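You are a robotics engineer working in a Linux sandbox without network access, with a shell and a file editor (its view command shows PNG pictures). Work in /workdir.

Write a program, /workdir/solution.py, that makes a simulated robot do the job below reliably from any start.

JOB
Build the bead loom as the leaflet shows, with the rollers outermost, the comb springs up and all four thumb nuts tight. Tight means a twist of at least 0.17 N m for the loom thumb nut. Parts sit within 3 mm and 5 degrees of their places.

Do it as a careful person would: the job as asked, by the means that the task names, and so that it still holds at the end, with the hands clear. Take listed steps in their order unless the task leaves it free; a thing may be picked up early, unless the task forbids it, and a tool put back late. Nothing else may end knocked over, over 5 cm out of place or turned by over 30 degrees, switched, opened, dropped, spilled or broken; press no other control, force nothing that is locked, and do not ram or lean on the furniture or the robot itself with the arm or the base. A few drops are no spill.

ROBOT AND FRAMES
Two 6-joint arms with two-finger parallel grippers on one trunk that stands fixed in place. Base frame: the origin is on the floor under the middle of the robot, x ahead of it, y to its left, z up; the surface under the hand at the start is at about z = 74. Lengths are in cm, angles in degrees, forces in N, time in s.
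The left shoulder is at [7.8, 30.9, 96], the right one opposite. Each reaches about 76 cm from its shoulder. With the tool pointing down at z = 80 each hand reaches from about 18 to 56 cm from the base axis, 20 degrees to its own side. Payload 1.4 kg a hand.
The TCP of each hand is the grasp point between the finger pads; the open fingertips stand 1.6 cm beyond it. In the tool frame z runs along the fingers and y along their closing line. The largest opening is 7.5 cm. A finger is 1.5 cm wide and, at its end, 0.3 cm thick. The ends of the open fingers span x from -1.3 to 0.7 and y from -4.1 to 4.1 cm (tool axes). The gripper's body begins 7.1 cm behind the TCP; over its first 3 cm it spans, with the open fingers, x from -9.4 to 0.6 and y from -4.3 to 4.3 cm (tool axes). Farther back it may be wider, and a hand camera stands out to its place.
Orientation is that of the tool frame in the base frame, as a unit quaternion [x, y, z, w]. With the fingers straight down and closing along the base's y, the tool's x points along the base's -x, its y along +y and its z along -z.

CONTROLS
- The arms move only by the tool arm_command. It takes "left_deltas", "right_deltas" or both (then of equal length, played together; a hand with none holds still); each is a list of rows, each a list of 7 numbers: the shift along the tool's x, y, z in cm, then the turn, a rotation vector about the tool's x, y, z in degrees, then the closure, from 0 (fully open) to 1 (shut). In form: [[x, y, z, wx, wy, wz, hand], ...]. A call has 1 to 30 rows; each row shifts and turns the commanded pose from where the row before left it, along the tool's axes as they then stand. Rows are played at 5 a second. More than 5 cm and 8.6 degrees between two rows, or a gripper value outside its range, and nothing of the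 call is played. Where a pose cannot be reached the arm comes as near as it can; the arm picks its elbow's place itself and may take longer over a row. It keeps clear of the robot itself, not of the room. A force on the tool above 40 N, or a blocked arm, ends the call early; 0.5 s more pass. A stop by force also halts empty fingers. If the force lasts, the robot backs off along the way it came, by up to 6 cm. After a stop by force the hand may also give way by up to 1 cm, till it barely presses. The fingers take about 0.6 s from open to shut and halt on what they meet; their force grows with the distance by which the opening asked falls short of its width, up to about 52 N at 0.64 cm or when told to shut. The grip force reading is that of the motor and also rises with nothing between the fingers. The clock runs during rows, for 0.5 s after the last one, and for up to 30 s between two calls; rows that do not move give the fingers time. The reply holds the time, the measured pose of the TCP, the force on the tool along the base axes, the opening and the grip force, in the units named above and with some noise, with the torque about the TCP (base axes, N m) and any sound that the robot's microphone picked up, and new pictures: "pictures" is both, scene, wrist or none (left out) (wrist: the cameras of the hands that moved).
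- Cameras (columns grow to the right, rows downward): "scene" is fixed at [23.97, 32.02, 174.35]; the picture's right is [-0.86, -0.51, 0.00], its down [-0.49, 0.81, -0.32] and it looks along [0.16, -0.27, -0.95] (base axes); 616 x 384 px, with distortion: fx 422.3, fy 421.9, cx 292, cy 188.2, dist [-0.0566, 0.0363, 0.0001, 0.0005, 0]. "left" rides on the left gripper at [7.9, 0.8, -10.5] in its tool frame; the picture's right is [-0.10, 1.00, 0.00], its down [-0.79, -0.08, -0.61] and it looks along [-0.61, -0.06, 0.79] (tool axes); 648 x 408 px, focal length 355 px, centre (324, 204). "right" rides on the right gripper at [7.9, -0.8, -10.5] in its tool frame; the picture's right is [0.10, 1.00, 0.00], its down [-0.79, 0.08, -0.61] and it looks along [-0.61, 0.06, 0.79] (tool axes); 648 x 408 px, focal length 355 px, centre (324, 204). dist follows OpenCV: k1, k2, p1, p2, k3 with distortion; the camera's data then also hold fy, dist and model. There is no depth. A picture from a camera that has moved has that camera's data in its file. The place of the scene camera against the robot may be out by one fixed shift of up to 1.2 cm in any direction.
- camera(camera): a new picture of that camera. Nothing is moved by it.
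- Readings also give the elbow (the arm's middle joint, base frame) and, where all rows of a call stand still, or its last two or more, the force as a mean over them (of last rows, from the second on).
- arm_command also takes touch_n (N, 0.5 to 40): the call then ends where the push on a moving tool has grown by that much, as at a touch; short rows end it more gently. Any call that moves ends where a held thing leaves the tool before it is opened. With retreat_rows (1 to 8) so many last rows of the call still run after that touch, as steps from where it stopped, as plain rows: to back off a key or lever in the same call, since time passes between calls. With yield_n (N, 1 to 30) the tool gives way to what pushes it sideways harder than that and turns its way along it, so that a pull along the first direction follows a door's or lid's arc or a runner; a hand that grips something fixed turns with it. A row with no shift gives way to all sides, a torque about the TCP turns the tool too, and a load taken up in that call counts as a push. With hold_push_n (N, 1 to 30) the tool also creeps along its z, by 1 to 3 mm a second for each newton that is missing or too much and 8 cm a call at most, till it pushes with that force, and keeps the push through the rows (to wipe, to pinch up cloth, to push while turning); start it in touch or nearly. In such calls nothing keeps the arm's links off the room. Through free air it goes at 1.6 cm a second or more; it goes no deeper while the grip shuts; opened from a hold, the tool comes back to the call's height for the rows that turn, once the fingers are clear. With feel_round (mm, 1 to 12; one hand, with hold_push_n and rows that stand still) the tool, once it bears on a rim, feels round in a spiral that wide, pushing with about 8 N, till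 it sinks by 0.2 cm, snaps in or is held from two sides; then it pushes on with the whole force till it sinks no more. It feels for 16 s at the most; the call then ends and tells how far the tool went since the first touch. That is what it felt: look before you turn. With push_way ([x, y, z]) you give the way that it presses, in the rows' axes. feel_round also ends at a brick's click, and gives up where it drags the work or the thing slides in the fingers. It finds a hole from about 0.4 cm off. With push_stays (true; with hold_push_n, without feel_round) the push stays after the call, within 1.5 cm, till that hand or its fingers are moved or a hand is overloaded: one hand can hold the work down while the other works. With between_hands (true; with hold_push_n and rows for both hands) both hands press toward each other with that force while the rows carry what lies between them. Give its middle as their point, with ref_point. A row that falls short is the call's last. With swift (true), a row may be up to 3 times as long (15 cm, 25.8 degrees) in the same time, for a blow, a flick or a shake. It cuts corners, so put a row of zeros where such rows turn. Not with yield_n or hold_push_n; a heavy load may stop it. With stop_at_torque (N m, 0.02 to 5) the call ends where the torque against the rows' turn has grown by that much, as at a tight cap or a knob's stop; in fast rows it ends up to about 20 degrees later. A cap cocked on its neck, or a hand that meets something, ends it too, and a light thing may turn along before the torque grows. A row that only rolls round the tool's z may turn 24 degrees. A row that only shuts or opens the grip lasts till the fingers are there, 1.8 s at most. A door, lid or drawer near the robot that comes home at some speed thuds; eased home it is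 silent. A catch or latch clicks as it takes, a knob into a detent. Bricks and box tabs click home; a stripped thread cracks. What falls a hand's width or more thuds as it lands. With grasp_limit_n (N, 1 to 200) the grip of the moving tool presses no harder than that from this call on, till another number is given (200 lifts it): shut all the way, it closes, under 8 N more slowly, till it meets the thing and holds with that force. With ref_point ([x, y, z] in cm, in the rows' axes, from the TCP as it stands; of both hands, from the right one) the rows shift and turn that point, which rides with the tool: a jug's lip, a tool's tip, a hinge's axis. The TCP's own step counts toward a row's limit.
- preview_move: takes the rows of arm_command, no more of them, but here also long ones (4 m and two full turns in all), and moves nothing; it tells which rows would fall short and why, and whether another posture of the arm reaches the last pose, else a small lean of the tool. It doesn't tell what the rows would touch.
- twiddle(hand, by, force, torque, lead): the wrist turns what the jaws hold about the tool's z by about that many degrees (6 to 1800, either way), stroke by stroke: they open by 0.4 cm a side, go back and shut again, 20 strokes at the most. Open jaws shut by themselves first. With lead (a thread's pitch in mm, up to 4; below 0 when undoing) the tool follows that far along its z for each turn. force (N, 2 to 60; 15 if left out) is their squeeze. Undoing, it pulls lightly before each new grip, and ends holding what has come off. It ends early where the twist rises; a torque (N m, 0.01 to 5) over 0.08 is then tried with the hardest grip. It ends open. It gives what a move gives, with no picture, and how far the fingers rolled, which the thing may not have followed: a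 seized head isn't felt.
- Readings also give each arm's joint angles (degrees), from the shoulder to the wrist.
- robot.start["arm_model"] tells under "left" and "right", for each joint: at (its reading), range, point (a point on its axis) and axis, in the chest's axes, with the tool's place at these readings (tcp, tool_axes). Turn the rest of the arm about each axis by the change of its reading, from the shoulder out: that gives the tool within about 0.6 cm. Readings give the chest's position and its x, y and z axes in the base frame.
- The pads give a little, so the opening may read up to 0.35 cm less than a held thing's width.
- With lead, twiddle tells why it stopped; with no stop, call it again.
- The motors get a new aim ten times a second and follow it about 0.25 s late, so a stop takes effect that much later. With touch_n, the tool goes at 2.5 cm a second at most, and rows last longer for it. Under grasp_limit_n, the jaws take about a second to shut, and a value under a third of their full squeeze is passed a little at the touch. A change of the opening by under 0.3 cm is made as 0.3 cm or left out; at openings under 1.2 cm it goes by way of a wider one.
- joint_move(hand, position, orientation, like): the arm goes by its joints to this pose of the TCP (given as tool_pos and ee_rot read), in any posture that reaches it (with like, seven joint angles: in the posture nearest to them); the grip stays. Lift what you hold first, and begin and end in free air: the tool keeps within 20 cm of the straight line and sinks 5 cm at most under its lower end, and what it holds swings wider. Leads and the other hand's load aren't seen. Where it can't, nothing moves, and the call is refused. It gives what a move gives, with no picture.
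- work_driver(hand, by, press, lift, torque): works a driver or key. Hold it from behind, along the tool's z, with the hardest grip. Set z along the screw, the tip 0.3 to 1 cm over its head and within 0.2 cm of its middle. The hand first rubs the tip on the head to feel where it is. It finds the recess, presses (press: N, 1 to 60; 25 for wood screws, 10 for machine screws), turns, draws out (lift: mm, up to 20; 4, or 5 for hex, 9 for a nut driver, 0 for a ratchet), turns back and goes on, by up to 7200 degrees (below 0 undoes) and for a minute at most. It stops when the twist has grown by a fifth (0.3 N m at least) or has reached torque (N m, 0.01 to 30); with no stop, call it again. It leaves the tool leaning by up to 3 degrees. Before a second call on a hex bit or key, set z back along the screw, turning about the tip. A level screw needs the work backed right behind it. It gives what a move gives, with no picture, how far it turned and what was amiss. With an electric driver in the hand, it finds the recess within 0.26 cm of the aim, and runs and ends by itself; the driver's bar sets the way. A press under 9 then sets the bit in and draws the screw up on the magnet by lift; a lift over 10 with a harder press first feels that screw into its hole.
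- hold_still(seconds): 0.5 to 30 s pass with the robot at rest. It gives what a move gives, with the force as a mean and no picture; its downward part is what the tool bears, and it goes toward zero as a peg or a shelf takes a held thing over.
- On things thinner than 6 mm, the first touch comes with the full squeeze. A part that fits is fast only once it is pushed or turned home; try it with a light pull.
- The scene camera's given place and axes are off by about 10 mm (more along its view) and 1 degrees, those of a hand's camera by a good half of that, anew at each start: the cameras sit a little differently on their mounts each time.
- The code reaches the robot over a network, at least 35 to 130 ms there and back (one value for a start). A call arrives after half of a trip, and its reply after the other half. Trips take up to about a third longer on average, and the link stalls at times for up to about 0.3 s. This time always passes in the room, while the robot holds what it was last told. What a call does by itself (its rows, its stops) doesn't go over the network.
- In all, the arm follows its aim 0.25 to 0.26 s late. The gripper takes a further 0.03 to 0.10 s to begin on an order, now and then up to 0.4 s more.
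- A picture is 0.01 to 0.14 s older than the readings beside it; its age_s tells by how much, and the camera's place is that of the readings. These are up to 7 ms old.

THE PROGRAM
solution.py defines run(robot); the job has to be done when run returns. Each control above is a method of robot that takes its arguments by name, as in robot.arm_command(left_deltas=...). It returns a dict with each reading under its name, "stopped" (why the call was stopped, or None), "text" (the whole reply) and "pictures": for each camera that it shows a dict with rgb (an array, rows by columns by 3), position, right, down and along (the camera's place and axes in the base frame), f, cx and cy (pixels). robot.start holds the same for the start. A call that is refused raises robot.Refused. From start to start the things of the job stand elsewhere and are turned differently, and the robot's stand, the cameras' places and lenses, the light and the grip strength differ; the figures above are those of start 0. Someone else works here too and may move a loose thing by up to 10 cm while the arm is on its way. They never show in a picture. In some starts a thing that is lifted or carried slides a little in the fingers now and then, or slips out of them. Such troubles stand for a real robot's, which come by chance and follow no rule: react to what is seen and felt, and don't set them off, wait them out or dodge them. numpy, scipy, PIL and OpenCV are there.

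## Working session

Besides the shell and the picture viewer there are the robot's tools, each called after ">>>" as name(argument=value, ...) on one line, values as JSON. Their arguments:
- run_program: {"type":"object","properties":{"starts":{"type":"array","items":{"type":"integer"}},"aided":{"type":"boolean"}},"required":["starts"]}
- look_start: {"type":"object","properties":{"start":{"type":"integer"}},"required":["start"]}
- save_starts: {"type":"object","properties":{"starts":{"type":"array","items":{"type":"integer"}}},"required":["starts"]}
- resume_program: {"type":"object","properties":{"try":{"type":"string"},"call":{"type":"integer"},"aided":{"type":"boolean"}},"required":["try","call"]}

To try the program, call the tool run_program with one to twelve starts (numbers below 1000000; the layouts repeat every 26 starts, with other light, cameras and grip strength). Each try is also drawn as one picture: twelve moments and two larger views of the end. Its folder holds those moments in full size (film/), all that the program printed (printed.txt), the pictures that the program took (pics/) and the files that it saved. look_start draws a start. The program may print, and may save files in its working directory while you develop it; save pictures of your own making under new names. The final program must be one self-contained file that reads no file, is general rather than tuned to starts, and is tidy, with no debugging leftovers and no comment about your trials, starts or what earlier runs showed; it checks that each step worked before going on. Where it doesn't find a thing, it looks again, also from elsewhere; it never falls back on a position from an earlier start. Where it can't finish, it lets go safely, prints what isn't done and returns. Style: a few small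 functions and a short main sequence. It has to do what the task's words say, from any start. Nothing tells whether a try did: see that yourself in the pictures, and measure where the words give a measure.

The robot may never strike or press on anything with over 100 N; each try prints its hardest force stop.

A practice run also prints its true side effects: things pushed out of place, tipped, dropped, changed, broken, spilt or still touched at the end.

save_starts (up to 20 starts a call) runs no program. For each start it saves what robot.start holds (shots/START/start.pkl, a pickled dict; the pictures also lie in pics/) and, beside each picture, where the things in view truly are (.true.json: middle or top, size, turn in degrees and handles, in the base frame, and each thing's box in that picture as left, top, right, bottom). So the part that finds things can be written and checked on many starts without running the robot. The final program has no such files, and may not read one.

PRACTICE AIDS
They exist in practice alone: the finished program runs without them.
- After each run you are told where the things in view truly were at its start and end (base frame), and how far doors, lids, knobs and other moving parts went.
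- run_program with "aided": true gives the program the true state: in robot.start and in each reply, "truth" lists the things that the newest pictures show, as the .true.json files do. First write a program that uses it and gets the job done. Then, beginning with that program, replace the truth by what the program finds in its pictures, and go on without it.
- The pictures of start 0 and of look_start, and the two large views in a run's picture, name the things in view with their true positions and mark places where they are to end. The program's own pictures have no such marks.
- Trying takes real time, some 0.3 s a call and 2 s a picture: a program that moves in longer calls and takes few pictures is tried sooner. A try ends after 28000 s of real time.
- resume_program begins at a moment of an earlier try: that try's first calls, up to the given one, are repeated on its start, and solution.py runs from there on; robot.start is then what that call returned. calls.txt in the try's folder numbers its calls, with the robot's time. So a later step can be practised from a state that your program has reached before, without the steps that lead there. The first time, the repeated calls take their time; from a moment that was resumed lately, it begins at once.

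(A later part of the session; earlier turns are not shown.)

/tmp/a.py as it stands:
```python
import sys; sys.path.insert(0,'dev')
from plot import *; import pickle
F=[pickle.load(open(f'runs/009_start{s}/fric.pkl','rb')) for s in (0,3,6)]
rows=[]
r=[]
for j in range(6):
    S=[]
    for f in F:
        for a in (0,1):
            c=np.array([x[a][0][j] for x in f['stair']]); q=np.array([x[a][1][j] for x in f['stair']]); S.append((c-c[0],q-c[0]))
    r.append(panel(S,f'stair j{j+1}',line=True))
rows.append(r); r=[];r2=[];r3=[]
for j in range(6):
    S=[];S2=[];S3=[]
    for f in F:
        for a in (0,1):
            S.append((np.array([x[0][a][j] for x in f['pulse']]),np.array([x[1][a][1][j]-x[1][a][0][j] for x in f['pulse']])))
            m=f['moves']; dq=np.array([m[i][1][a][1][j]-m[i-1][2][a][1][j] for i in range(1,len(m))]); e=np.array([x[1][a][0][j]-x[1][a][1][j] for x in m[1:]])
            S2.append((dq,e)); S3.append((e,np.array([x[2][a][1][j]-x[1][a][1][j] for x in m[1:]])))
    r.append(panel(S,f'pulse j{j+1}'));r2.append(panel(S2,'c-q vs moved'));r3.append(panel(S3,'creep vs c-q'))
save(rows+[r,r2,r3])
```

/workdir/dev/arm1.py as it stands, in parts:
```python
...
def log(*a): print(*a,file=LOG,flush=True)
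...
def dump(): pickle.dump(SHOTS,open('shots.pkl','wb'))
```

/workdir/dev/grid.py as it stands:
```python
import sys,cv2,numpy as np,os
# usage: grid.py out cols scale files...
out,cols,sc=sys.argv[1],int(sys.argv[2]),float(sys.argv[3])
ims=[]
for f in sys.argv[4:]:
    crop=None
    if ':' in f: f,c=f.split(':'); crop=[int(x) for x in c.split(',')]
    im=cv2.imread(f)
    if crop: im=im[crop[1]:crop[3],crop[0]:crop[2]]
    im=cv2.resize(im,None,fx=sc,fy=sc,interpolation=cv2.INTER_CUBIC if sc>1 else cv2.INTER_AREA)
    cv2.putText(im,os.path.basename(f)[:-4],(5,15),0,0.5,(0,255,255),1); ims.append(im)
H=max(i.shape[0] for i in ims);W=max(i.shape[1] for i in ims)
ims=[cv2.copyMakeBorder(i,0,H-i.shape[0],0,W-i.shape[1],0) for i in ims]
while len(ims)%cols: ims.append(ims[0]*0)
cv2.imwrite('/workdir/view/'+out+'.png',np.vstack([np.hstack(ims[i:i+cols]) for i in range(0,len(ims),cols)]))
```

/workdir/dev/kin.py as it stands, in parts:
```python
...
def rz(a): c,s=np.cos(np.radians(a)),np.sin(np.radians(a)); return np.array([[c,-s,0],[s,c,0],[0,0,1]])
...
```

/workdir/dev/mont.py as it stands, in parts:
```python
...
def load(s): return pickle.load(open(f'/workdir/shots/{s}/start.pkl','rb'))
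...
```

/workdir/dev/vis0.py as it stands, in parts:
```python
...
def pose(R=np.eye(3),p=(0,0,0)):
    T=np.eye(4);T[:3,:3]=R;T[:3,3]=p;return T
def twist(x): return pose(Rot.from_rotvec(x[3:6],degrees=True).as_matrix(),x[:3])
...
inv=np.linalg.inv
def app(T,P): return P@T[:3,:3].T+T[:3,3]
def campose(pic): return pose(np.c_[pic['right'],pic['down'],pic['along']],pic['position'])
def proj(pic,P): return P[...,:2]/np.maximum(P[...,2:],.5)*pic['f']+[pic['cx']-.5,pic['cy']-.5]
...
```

View /workdir/view/a.png

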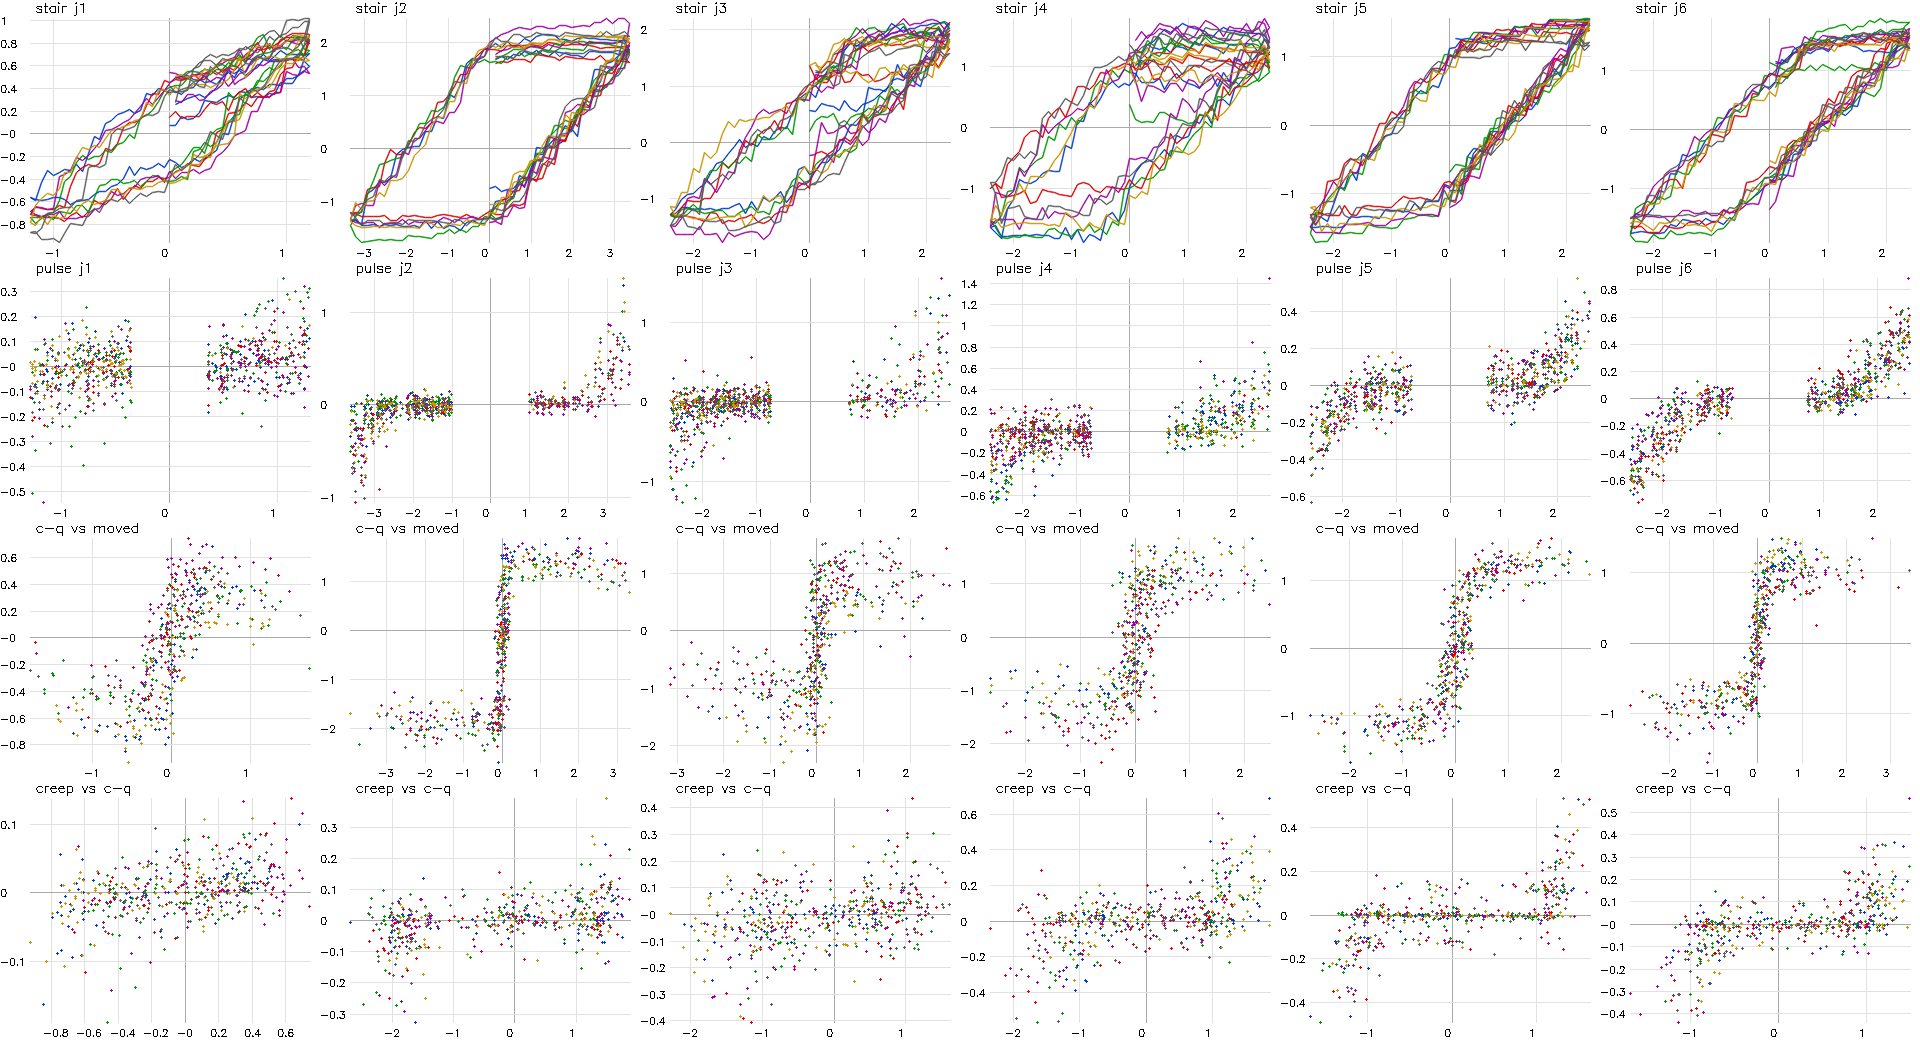

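```bash
cd /workdir; sed -i 's/x\[a\]\[1\]\[j\]/x[a][2][j]/; s/x\[1\]\[a\]\[1\]\[j\]/x[1][a][2][j]/g; s/m\[i\]\[1\]\[a\]\[1\]/m[i][1][a][2]/; s/m\[i-1\]\[2\]\[a\]\[1\]/m[i-1][2][a][2]/; s/x\[2\]\[a\]\[1\]/x[2][a][2]/' /tmp/a.py; sed -i 's/save(rows+\[r,r2,r3\])/save(rows+[r2])/' /tmp/a.py; cat >> /tmp/a.py <<'E'
np.set_printoptions(precision=2,suppress=True,linewidth=200)
for x in F[0]['stair'][30:50]: print(x[0][0]-F[0]['stair'][0][0][0],x[0][2],x[0][1]-x[0][2],x[0][3])
s=pickle.load(open('shots/0/start.pkl','rb')); print({k:v for k,v in s['left'].items() if k!='rgb'}); print(s['left_ee_rot'],s['left_tool_pos'],s['left_joint angles'])
E
python3 /tmp/a.py
```

```text
[0.9  2.52 1.8  1.8  1.8  1.8 ] [-2.1 27.8 92.5 50.4  2.2  4.3] [-0.08 -0.02  0.03 -0.    0.06  0.11] [-0.8 -0.4  0.4]
[0.85 2.38 1.7  1.7  1.7  1.7 ] [-2.2 27.8 92.5 50.5  2.2  4.3] [-0.02 -0.02  0.03 -0.11  0.06  0.04] [-1.3 -0.1 -0.6]
[0.8  2.24 1.6  1.6  1.6  1.6 ] [-2.2 27.8 92.5 50.4  2.1  4.3] [ 0.03  0.   -0.05  0.05  0.04 -0.  ] [-0.9 -0.1  0.1]
[0.75 2.1  1.5  1.5  1.5  1.5 ] [-2.2 27.8 92.4 50.4  2.1  4.3] [-0.01 -0.03  0.13 -0.01  0.05  0.04] [-2.3  0.8 -0.9]
[0.7  1.96 1.4  1.4  1.4  1.4 ] [-2.2 27.8 92.4 50.4  2.1  4.3] [-0.03 -0.09  0.21 -0.13  0.06  0.05] [-1.1 -0.9 -0.3]
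[0.65 1.82 1.3  1.3  1.3  1.3 ] [-2.3 27.8 92.4 50.4  2.1  4.3] [-0.02 -0.05  0.05 -0.02  0.06  0.03] [-1.1  0.  -0.8]
[0.6  1.68 1.2  1.2  1.2  1.2 ] [-2.3 27.8 92.4 50.4  2.   4.3] [ 0.01 -0.05 -0.01  0.03  0.04  0.01] [-0.9 -0.5 -0.3]
[0.55 1.54 1.1  1.1  1.1  1.1 ] [-2.4 27.8 92.4 50.4  2.   4.3] [ 0.03  0.03 -0.09  0.04  0.05 -0.03] [-1.3 -0.4 -0.2]
[0.5 1.4 1.  1.  1.  1. ] [-2.3 27.7 92.4 50.4  2.   4.3] [-0.02  0.14 -0.14  0.07  0.04 -0.07] [ 0.1  0.  -1. ]
[0.45 1.26 0.9  0.9  0.9  0.9 ] [-2.4 27.7 92.4 50.4  2.   4.3] [ 0.03  0.15 -0.2   0.12  0.05 -0.03] [ 0.2 -0.5 -1. ]
[0.4  1.12 0.8  0.8  0.8  0.8 ] [-2.4 27.7 92.3 50.4  2.   4.2] [-0.03  0.1  -0.08  0.03  0.05  0.02] [-1.3  0.3 -0.9]
[0.35 0.98 0.7  0.7  0.7  0.7 ] [-2.4 27.7 92.3 50.3  2.   4.2] [-0.    0.01 -0.03  0.06 -0.06 -0.01] [-1.  -0.3 -0.4]
[0.3  0.84 0.6  0.6  0.6  0.6 ] [-2.4 27.7 92.2 50.3  2.   4.2] [-0.01  0.07 -0.05  0.12 -0.06  0.01] [-0.4  0.6 -2.1]
[0.25 0.7  0.5  0.5  0.5  0.5 ] [-2.4 27.7 92.1 50.3  1.9  4.2] [ 0.01 -0.02 -0.    0.03  0.05 -0.03] [ 0.   0.6 -1.6]
[0.2  0.56 0.4  0.4  0.4  0.4 ] [-2.4 27.7 92.  50.3  1.9  4. ] [-0.05 -0.09  0.06 -0.09  0.07  0.12] [ 0.   0.3 -0.6]
[0.15 0.42 0.3  0.3  0.3  0.3 ] [-2.5 27.7 91.8 50.1  1.9  3.9] [ 0.03  0.01 -0.03  0.07  0.06 -0.  ] [ 0.1  0.2 -1.7]
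[0.1  0.28 0.2  0.2  0.2  0.2 ] [-2.5 27.7 91.5 50.1  1.9  3.9] [-0.02 -0.09  0.08 -0.09  0.1   0.05] [-0.8 -0.2 -1. ]
[0.05 0.14 0.1  0.1  0.1  0.1 ] [-2.5 27.6 91.4 49.6  1.8  3.6] [ 0.01  0.07 -0.11  0.04  0.07 -0.03] [ 1.7 -0.7 -0.5]
[-0. -0.  0.  0. -0. -0.] [-2.5 27.6 91.4 49.6  1.8  3.6] [-0.   -0.01  0.   -0.1   0.07 -0.13] [-0.2  0.2 -1.2]
[-0.05 -0.14 -0.1  -0.1  -0.1  -0.1 ] [-2.5 27.6 91.3 49.6  1.5  3.5] [ 0.01 -0.01  0.05 -0.07  0.03 -0.02] [ 0.2 -0.1 -1.3]Traceback (most recent call last):
  File "/tmp/a.py", line 24, in <module>
    s=pickle.load(open('shots/0/start.pkl','rb')); print({k:v for k,v in s['left'].items() if k!='rgb'}); print(s['left_ee_rot'],s['left_tool_pos'],s['left_joint angles'])
                                                                         ~^^^^^^^^
KeyError: 'left'
```

View /workdir/view/a.png

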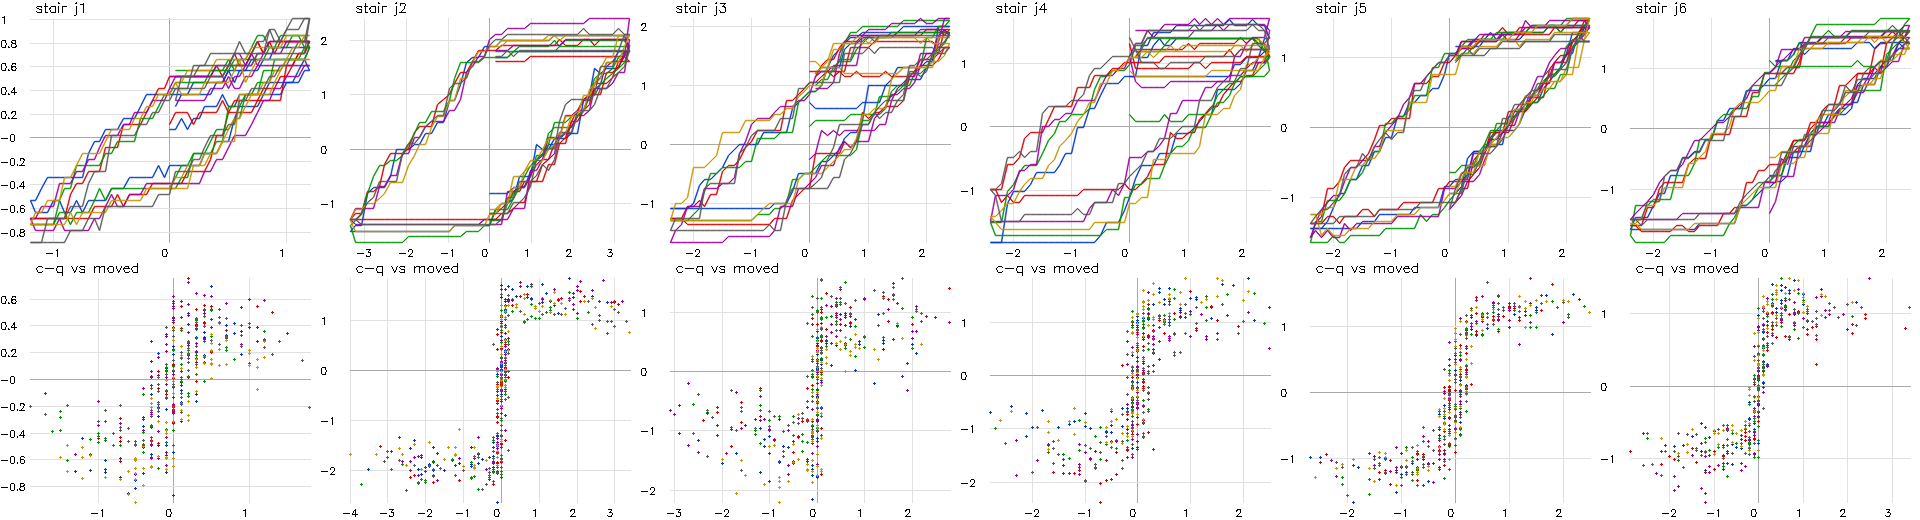

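```bash
cd /workdir
cat > dev/geo1.py <<'E'
import sys; sys.path.insert(0,'/workdir/dev')
from vis0 import *
S=pickle.load(open('/workdir/runs/008_start0/shots.pkl','rb'))
def fit(obs,g0,T0):
    names=list(g0); V=list(obs)
    def f(z):
        g=dict(zip(names,z)); r=[]
        for i,k in enumerate(V):
            (x0,y0,X0,Y0),pts=obs[k]; T=inv(campose(S[k]['pic']))@T0@twist(z[len(names)+6*i:][:6])
            for (X,Y),e in pts:
                uv=np.array([647-(x0+(X-X0+.5)/4-.5),407-(y0+(Y-Y0+.5)/4-.5)])
                r+=list(proj(S[k]['pic'],app(T,np.array([eval(e,{},g)],float)))[0]-uv)
        return np.array(r)
    r=least_squares(f,np.r_[list(g0.values()),np.zeros(6*len(V))],loss='soft_l1'); print({n:round(v,2) for n,v in zip(names,r.x)},r.fun.std())
    return [T0@twist(r.x[len(names)+6*i:][:6]) for i in range(len(V))]
BL,BR,TL,TR,TLb,TRb='-3.4,-.7,0','3.4,-.7,0','-3.4,-.7,H','3.4,-.7,H','-3.4,.7,H','3.4,.7,H'
s0,s1,d0,d1,sb,st='a0,-.7,zs','a1,-.7,zs','b0,-.7,zd','b1,-.7,zd','sx,0,H','sx,0,sh'
obs={18:((265,200,0,0),[((78,513),BL),((524,463),BR),((66,228),TL),((565,190),TR),((128,285),s0),((224,275),s1),((410,353),d0),((496,342),d1),((532,141),TRb),((62,172),TLb),((315,178),sb),((318,76),st),((168,510),'-t,-.7,rz'),((442,480),'t,-.7,rz'),((628,567),'rw,-rl,rz')]),
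19:((250,205,640,0),[((847,543),BL),((792,494),'-3.4,.7,0'),((1137,325),BR),((833,285),TL),((770,243),TLb),((1152,95),TR),((1088,62),TRb),((877,317),s0),((944,273),s1),((1067,275),d0),((1114,237),d1),((976,160),sb),((974,68),st),((914,498),'-t,-.7,rz'),((1088,368),'t,-.7,rz'),((1254,365),'rw,-rl,rz'),((1246,440),'rw,-rl,rb')]),
20:((250,205,1280,0),[((1409,367),BL),((1796,523),BR),((1401,150),TL),((1447,95),TLb),((1843,297),TR),((1870,233),TRb),((1446,211),s0),((1525,238),s1),((1687,373),d0),((1771,405),d1),((1631,190),sb),((1634,96),st),((1303,447),'-rw,-rl,rz'),((1310,518),'-rw,-rl,rb')])}
A=fit(obs,dict(H=5,a0=-2.6,a1=-1.2,b0=1.5,b1=2.8,zs=3.8,zd=2.3,sx=0,sh=6.5,t=2,rz=0,rw=4,rl=3,rb=-2),pose(rz(-69),[47.6,34.6,76.2]))
obs={22:((270,220,640,600),[((733,884),'-3.4,1.15,1.4'),((773,949),'-3.4,-1.15,1.4'),((1197,850),'3.4,-1.15,1.4'),((1121,793),'3.4,1.15,1.4'),((781,1003),'-3.4,-1.15,p'),((1196,893),'3.4,-1.15,p'),((932,1000),'-l,-1.15,0'),((1067,963),'l,-1.15,0'),((966,866),'hx,0,1.4'),((943,868),'hx-hr,0,1.4')]),
23:((250,220,1280,600),[((1415,944),'-3.4,1.15,1.4'),((1553,982),'-3.4,-1.15,1.4'),((1754,757),'3.4,-1.15,1.4'),((1637,739),'3.4,1.15,1.4'),((1558,1030),'-3.4,-1.15,p'),((1755,795),'3.4,-1.15,p'),((1421,990),'-3.4,1.15,p'),((1638,972),'-l,-1.15,0'),((1701,890),'l,-1.15,0'),((1601,841),'hx,0,1.4'),((1619,966),'-l,-li,0')])}
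B=fit(obs,dict(p=.6,l=1,hx=0,hr=.35,li=.8),pose(rz(-87),[61.5,22.6,74]))
pickle.dump((A,B),open('/workdir/dev/geo1.pkl','wb'))
E
python3 dev/geo1.py; python3 dev/grid.py a 2 4 /tmp/s8/25.png:210,215,450,365 /tmp/s8/26.png:225,245,465,395 /tmp/s8/27.png:200,205,440,355 /tmp/s8/28.png:220,180,460,330 /tmp/s8/29.png:210,170,450,320 /tmp/s8/30.png:210,170,450,320
```

```text
{'H': np.float64(4.91), 'a0': np.float64(-2.64), 'a1': np.float64(-1.33), 'b0': np.float64(1.39), 'b1': np.float64(2.68), 'zs': np.float64(3.94), 'zd': np.float64(2.36), 'sx': np.float64(0.01), 'sh': np.float64(6.57), 't': np.float64(2.08), 'rz': np.float64(-0.13), 'rw': np.float64(4.19), 'rl': np.float64(2.72), 'rb': np.float64(-1.94)} 0.31985430564991646
{'p': np.float64(0.61), 'l': np.float64(1.12), 'hx': np.float64(0.02), 'hr': np.float64(0.37), 'li': np.float64(0.8)} 0.33572193208619633
```

View /workdir/view/a.png

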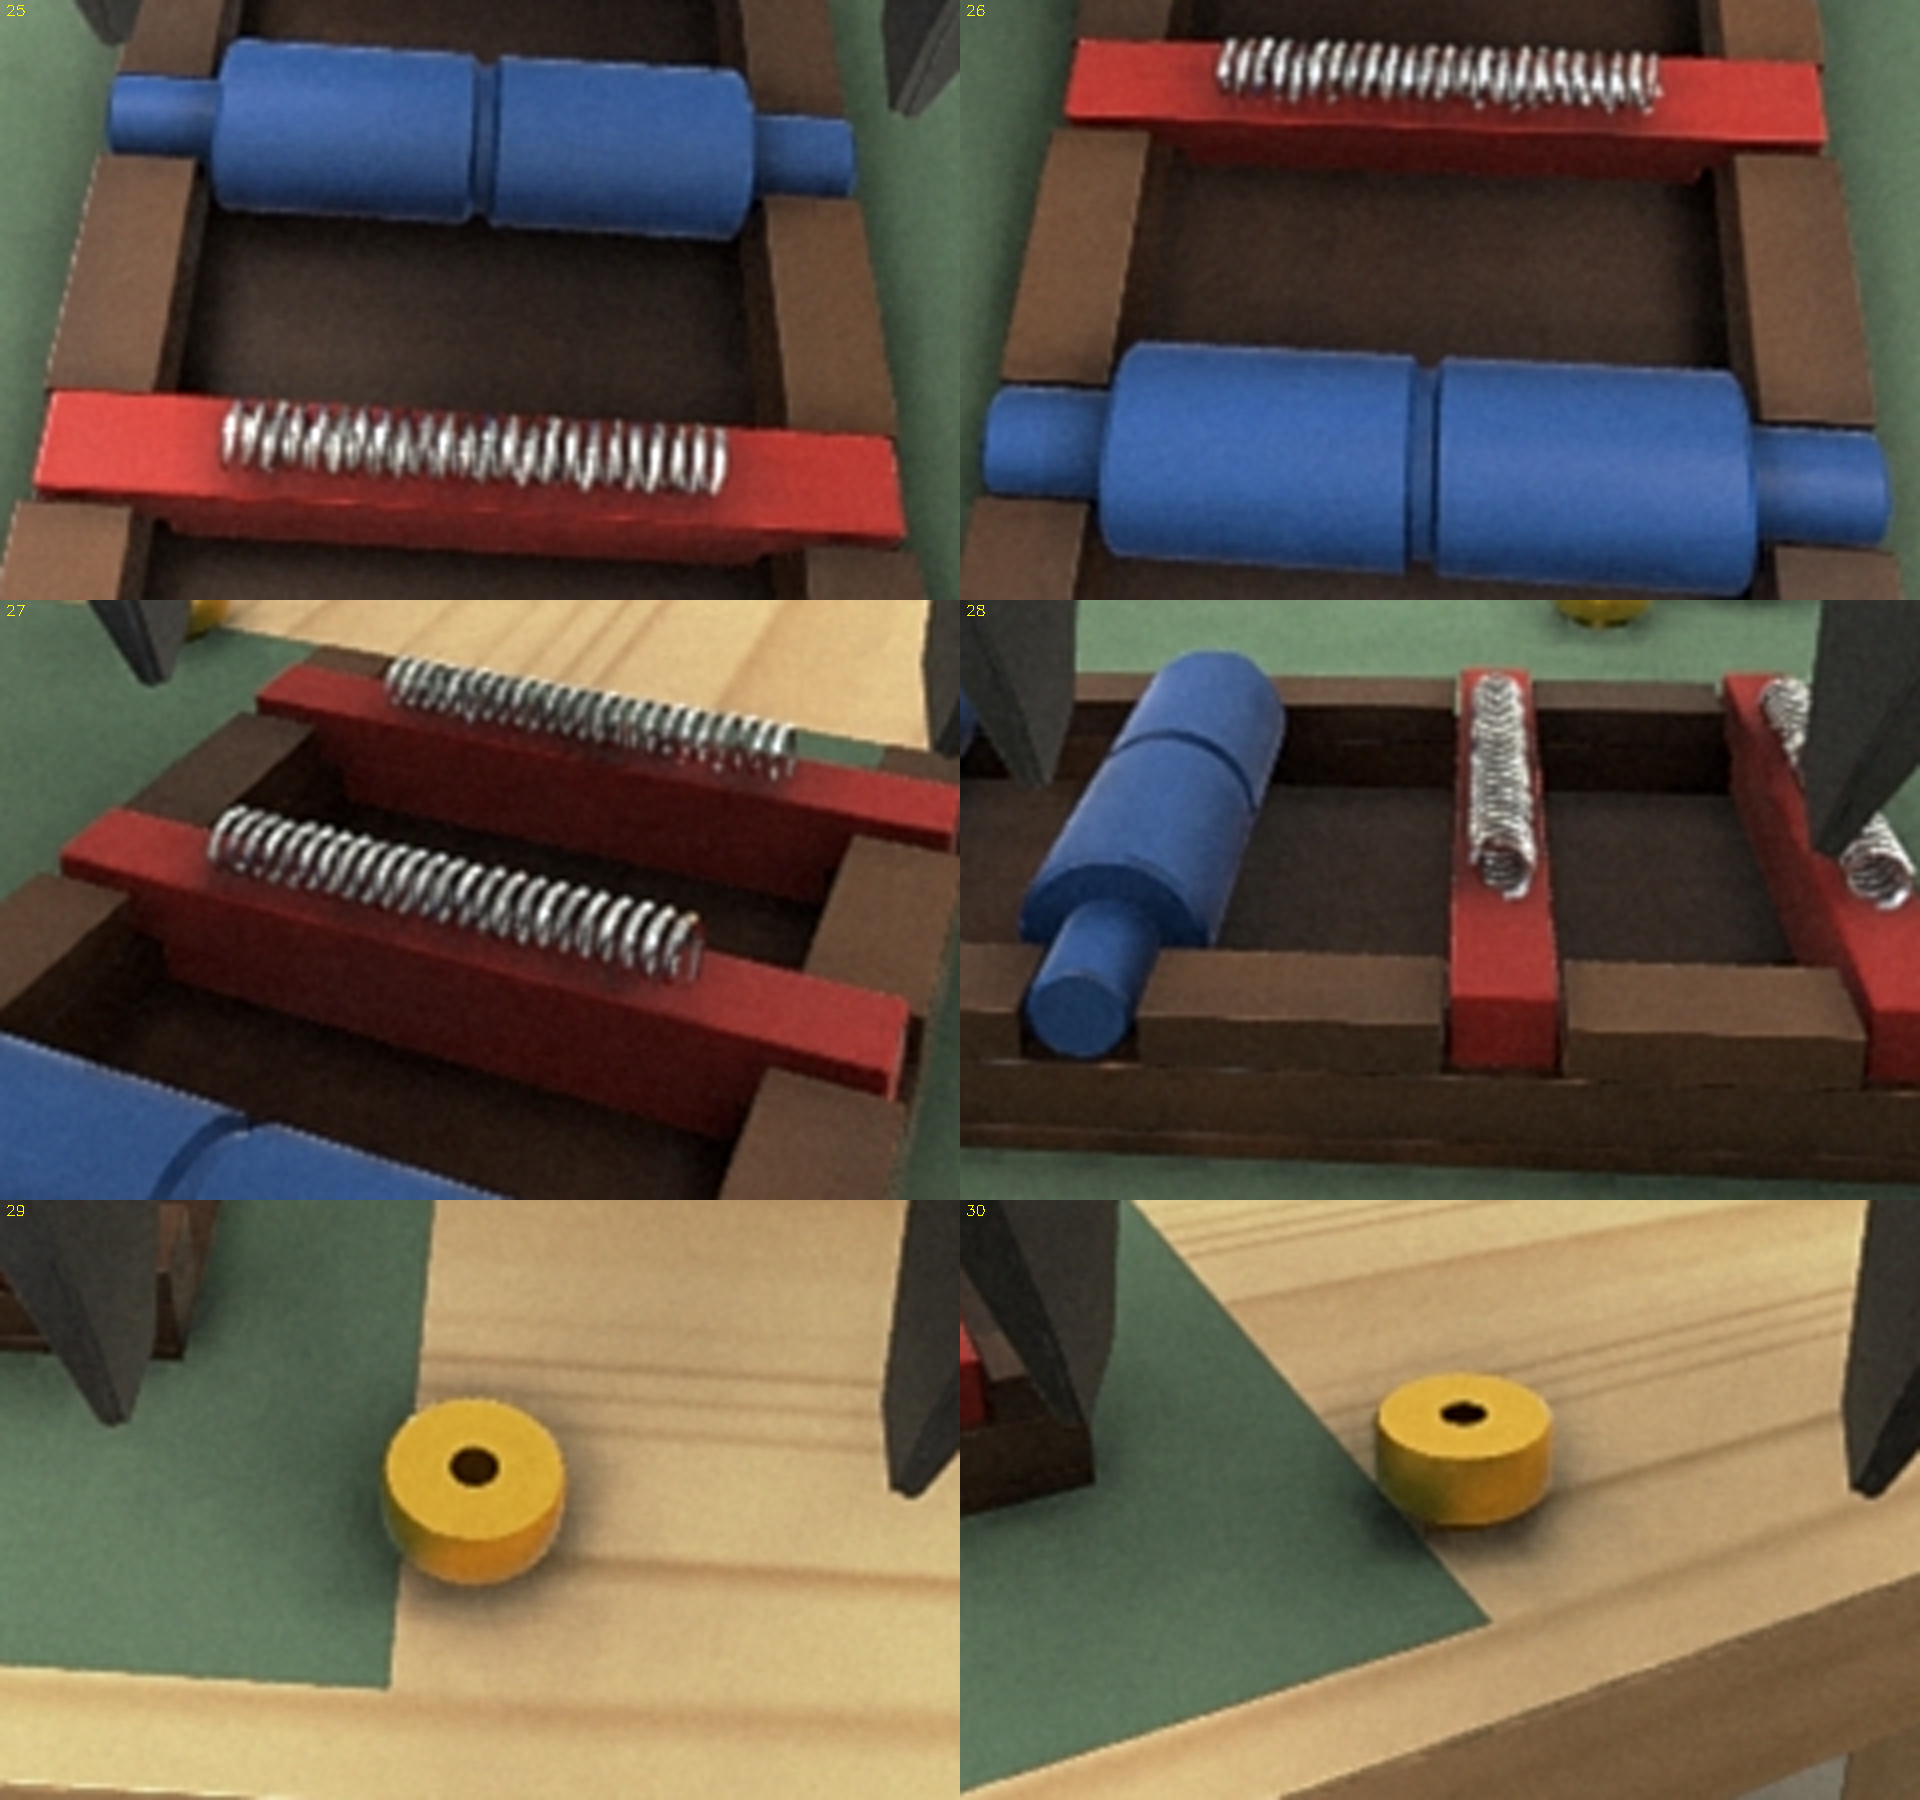

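```bash
cd /workdir; cat > /tmp/a.py <<'E'
import pickle,cv2,numpy as np
np.set_printoptions(precision=2,suppress=True,linewidth=200)
s=pickle.load(open('shots/0/start.pkl','rb')); print(s.keys()); 
P=s.get('pictures',s)
for c in ('scene','left'): print({k:v for k,v in P[c].items() if k!='rgb'})
ims=[]
for st in range(26):
    s=pickle.load(open(f'shots/{st}/start.pkl','rb')); P=s.get('pictures',s); o=[]
    for c in ('scene','left','right'):
        im=P[c]['rgb'].astype(float)+1; a=np.log(im[...,0]/im[...,1]); b=np.log(im[...,2]/im[...,1])
        m=(a<-.12)&(b<-.05)&(im[...,1]>40); o.append((np.median(a[m]),np.median(b[m]),np.median(im[...,1][m]),m.mean()))
    print(st,np.array(o).ravel(),np.array(P['scene']['position']),np.array(P['scene']['along']))
    if st in (1,3,4,9,13,16,19,24,2): ims.append(P['scene']['rgb'][:,:,::-1])
cv2.imwrite('view/a.png',np.vstack([np.hstack(ims[i:i+3]) for i in (0,3,6)]))
E
python3 /tmp/a.py
```

```text
dict_keys(['stopped', 'text', 'time', 'left_tool_pos', 'left_ee_rot', 'left_contact_force', 'left_wrist_torque', 'left_finger_gap', 'left_grasp_force', 'left_joint angles', 'left_elbow', 'right_tool_pos', 'right_ee_rot', 'right_contact_force', 'right_wrist_torque', 'right_finger_gap', 'right_grasp_force', 'right_joint angles', 'right_elbow', 'chest position', 'chest axes', 'pictures', 'arm_model'])
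{'position': array([ 23.97,  32.02, 174.35]), 'right': array([-0.86, -0.51,  0.  ]), 'down': array([-0.49,  0.81, -0.32]), 'along': array([ 0.16, -0.27, -0.95]), 'f': 422.3, 'cx': 292.0, 'cy': 188.2, 'fy': 421.9, 'dist': array([-0.06,  0.04,  0.  ,  0.  ,  0.  ]), 'model': 'radial', 'age_s': 0.04}
{'position': array([ 20.67,  43.47, 109.48]), 'right': array([ 0.08,  1.  , -0.01]), 'down': array([ 0.8 , -0.06,  0.6 ]), 'along': array([ 0.6 , -0.05, -0.8 ]), 'f': 354.7, 'cx': 324.0, 'cy': 204.0, 'age_s': 0.04}
0 [ -0.14  -0.27 104.     0.08  -0.15  -0.28 118.     0.18  -0.19  -0.23 132.     0.23] [ 23.97  32.02 174.35] [ 0.16 -0.27 -0.95]
1 [ -0.24  -0.23  77.     0.07  -0.22  -0.21 110.     0.2   -0.22  -0.22 121.     0.26] [ -2.08 -23.64 208.47] [ 0.3   0.18 -0.94]
2 [ -0.17  -0.2   93.     0.1   -0.15  -0.18 113.     0.26  -0.13  -0.22 101.     0.13] [ 11.65  16.22 176.35] [ 0.17 -0.23 -0.96]
3 [ -0.17  -0.24  78.     0.11  -0.14  -0.23 112.     0.21  -0.16  -0.23  93.     0.21] [ 18.19  73.08 147.  ] [ 0.2  -0.68 -0.71]
4 [ -0.17  -0.23  89.     0.04  -0.14  -0.27 109.     0.11  -0.17  -0.24 105.     0.19] [-12.71 -65.76 189.1 ] [ 0.41  0.46 -0.78]
5 [ -0.25  -0.18  98.     0.11  -0.16  -0.24  88.     0.25  -0.2   -0.21 123.     0.27] [ 16.83  24.4  177.66] [ 0.15 -0.18 -0.97]
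6 [ -0.23  -0.19  64.     0.13  -0.21  -0.18  84.     0.19  -0.2   -0.19 108.     0.25] [  7.12  13.54 177.92] [ 0.36 -0.12 -0.92]
7 [ -0.15  -0.26 106.     0.09  -0.2   -0.24 110.     0.19  -0.19  -0.24 123.     0.22] [ 22.75  15.58 179.64] [ 0.14 -0.12 -0.98]
8 [ -0.19  -0.23  70.     0.05  -0.15  -0.27 107.     0.21  -0.17  -0.22  90.     0.25] [ 16.66  25.54 177.42] [ 0.18 -0.27 -0.94]
9 [ -0.16  -0.26  92.     0.06  -0.18  -0.24 116.     0.16  -0.19  -0.23 122.     0.23] [ 25.52 -20.28 178.77] [ 0.14  0.21 -0.97]
10 [ -0.19  -0.24  82.     0.13  -0.19  -0.24  98.     0.15  -0.17  -0.26 123.     0.24] [ 25.79  10.22 180.08] [ 0.16 -0.01 -0.99]
11 [ -0.17  -0.23  84.     0.06  -0.17  -0.23 135.     0.21  -0.14  -0.24 128.     0.22] [ 25.39 -19.23 178.55] [ 0.2   0.14 -0.97]
12 [ -0.16  -0.29  86.     0.13  -0.18  -0.27 106.     0.22  -0.17  -0.26  82.     0.07] [ 11.02   8.55 182.49] [ 0.28 -0.12 -0.95]
13 [ -0.18  -0.26  70.     0.07  -0.19  -0.27  96.     0.18  -0.18  -0.23 107.     0.27] [  3.55 -30.94 206.61] [ 0.25  0.27 -0.93]
14 [ -0.16  -0.23  90.     0.09  -0.2   -0.21 129.     0.27  -0.13  -0.24 101.     0.15] [ 24.61   3.46 181.44] [ 0.19 -0.   -0.98]
15 [ -0.23  -0.19  94.     0.14  -0.15  -0.24 106.     0.18  -0.14  -0.24 109.     0.22] [ 18.34  29.99 174.1 ] [ 0.2  -0.23 -0.95]
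16 [ -0.13  -0.29  84.     0.08  -0.21  -0.22 113.     0.25  -0.13  -0.31 112.     0.13] [ 16.59  24.53 185.81] [ 0.23 -0.12 -0.96]
17 [ -0.18  -0.25  87.     0.06  -0.19  -0.24  94.     0.31  -0.18  -0.28 111.     0.27] [ 18.68  43.11 177.69] [ 0.2  -0.28 -0.94]
18 [ -0.14  -0.26  86.     0.06  -0.22  -0.22 125.     0.17  -0.14  -0.26 113.     0.15] [  9.75  27.18 211.17] [ 0.26 -0.19 -0.95]
19 [ -0.17  -0.28 102.     0.09  -0.18  -0.3  122.     0.18  -0.14  -0.31 137.     0.17] [ 16.15   9.74 180.72] [ 0.25 -0.02 -0.97]
20 [ -0.23  -0.21  93.     0.12  -0.19  -0.23 110.     0.24  -0.18  -0.26  76.     0.09] [ 16.45   9.45 181.29] [ 0.2  -0.12 -0.97]
21 [ -0.15  -0.27  89.     0.07  -0.18  -0.26  97.     0.26  -0.25  -0.2  123.     0.22] [ 13.77  13.92 182.47] [ 0.2  -0.19 -0.96]
22 [ -0.17  -0.27  85.     0.08  -0.21  -0.24 122.     0.18  -0.18  -0.24 162.     0.19] [ 22.25 -13.14 181.12] [ 0.19  0.14 -0.97]
23 [ -0.21  -0.17  83.     0.07  -0.2   -0.18 113.     0.22  -0.18  -0.17 100.     0.21] [ 27.11   9.9  177.79] [ 0.1  -0.03 -0.99]
24 [ -0.14  -0.32  81.     0.03  -0.15  -0.3   90.     0.13  -0.14  -0.3  127.     0.19] [ 18.93 -37.48 177.35] [ 0.19  0.3  -0.94]
25 [ -0.13  -0.25 101.     0.05  -0.16  -0.24 131.     0.23  -0.13  -0.28 104.     0.03] [ 25.28   4.32 184.1 ] [ 0.17 -0.02 -0.99]
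```

View /workdir/view/a.png

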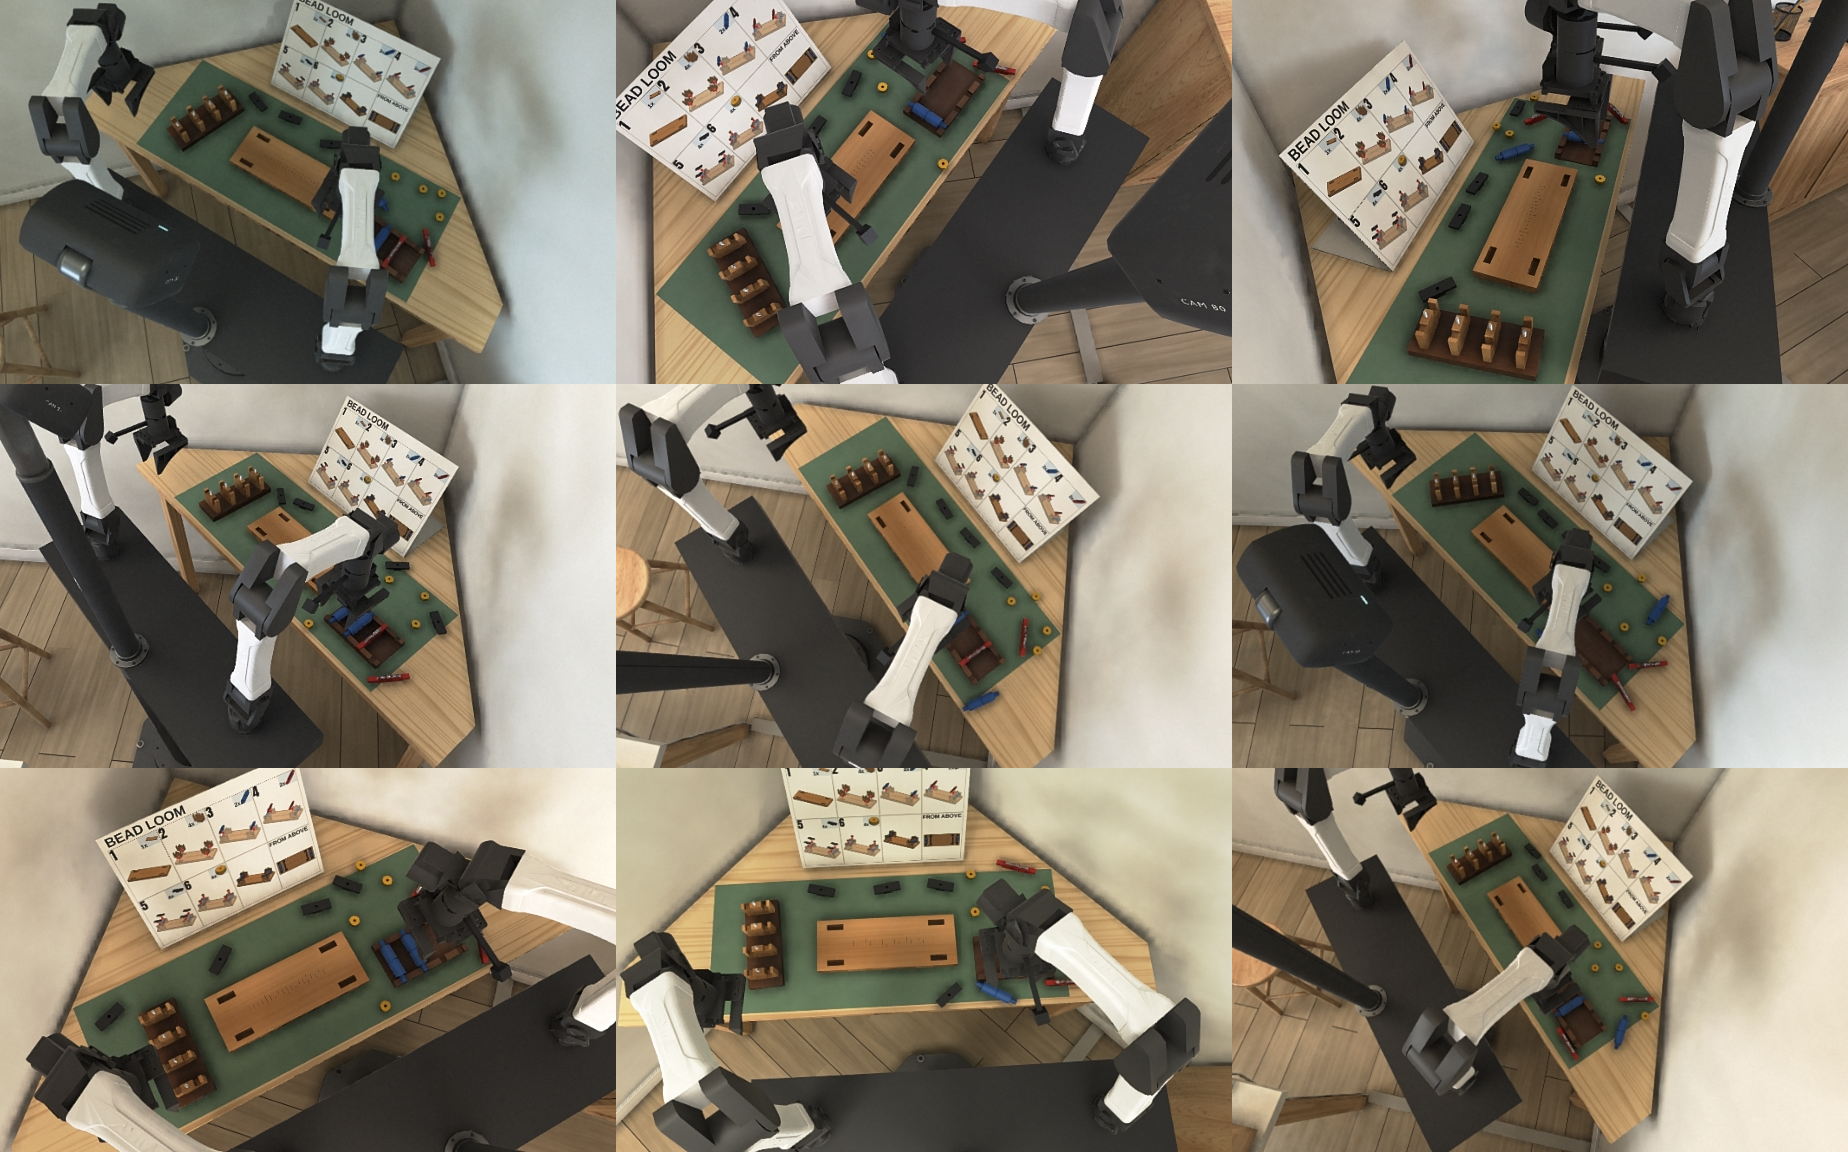

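```bash
cd /workdir; cat > /tmp/a.py <<'E'
import pickle,cv2,json,numpy as np
ims=[]; sc=7
for st in range(26):
    s=pickle.load(open(f'shots/{st}/start.pkl','rb')); p=s['pictures']['scene']
    b=[t for c in('scene','left','right') for t in json.load(open(f'shots/{st}/pics/000_{c}.true.json'))['things'] if t['name']=='loom base'][0]['centre']
    X,Y=np.meshgrid(np.arange(60,-30,-1/sc),np.arange(70,-70,-1/sc),indexing='ij')
    P=np.stack([X+b[0],Y+b[1],X*0+74],-1)-p['position']; C=P@np.c_[p['right'],p['down'],p['along']]; x=C[...,:2]/C[...,2:]; r2=(x**2).sum(-1,keepdims=True); k=p['dist']
    x=x*(1+k[0]*r2+k[1]*r2**2); uv=(x*[p['f'],p['fy']]+[p['cx'],p['cy']]).astype(np.float32)
    im=cv2.remap(p['rgb'][:,:,::-1],uv[...,0],uv[...,1],1).astype(np.float32); im[im.sum(2)==0]=np.nan; ims.append(im)
a=np.nan_to_num(np.nanmedian(ims,0)).astype(np.uint8); b=np.nan_to_num(ims[19]).astype(np.uint8)
for im in (a,b):
    for v in range(-70,71,10): cv2.line(im,((70-v)*sc,0),((70-v)*sc,630),(255,255,0),1); cv2.putText(im,str(v),((70-v)*sc+2,620),0,.4,(0,255,255))
    for v in range(-30,61,10): cv2.line(im,(0,(60-v)*sc),(980,(60-v)*sc),(255,255,0),1); cv2.putText(im,str(v),(2,(60-v)*sc-2),0,.4,(0,0,255))
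cv2.imwrite('view/a.png',np.hstack([a,b]))
E
python3 /tmp/a.py 2>/dev/null; python3 dev/grid.py b 3 1 /tmp/s8/{10,12,14}.png
```

```text
(no output)
```

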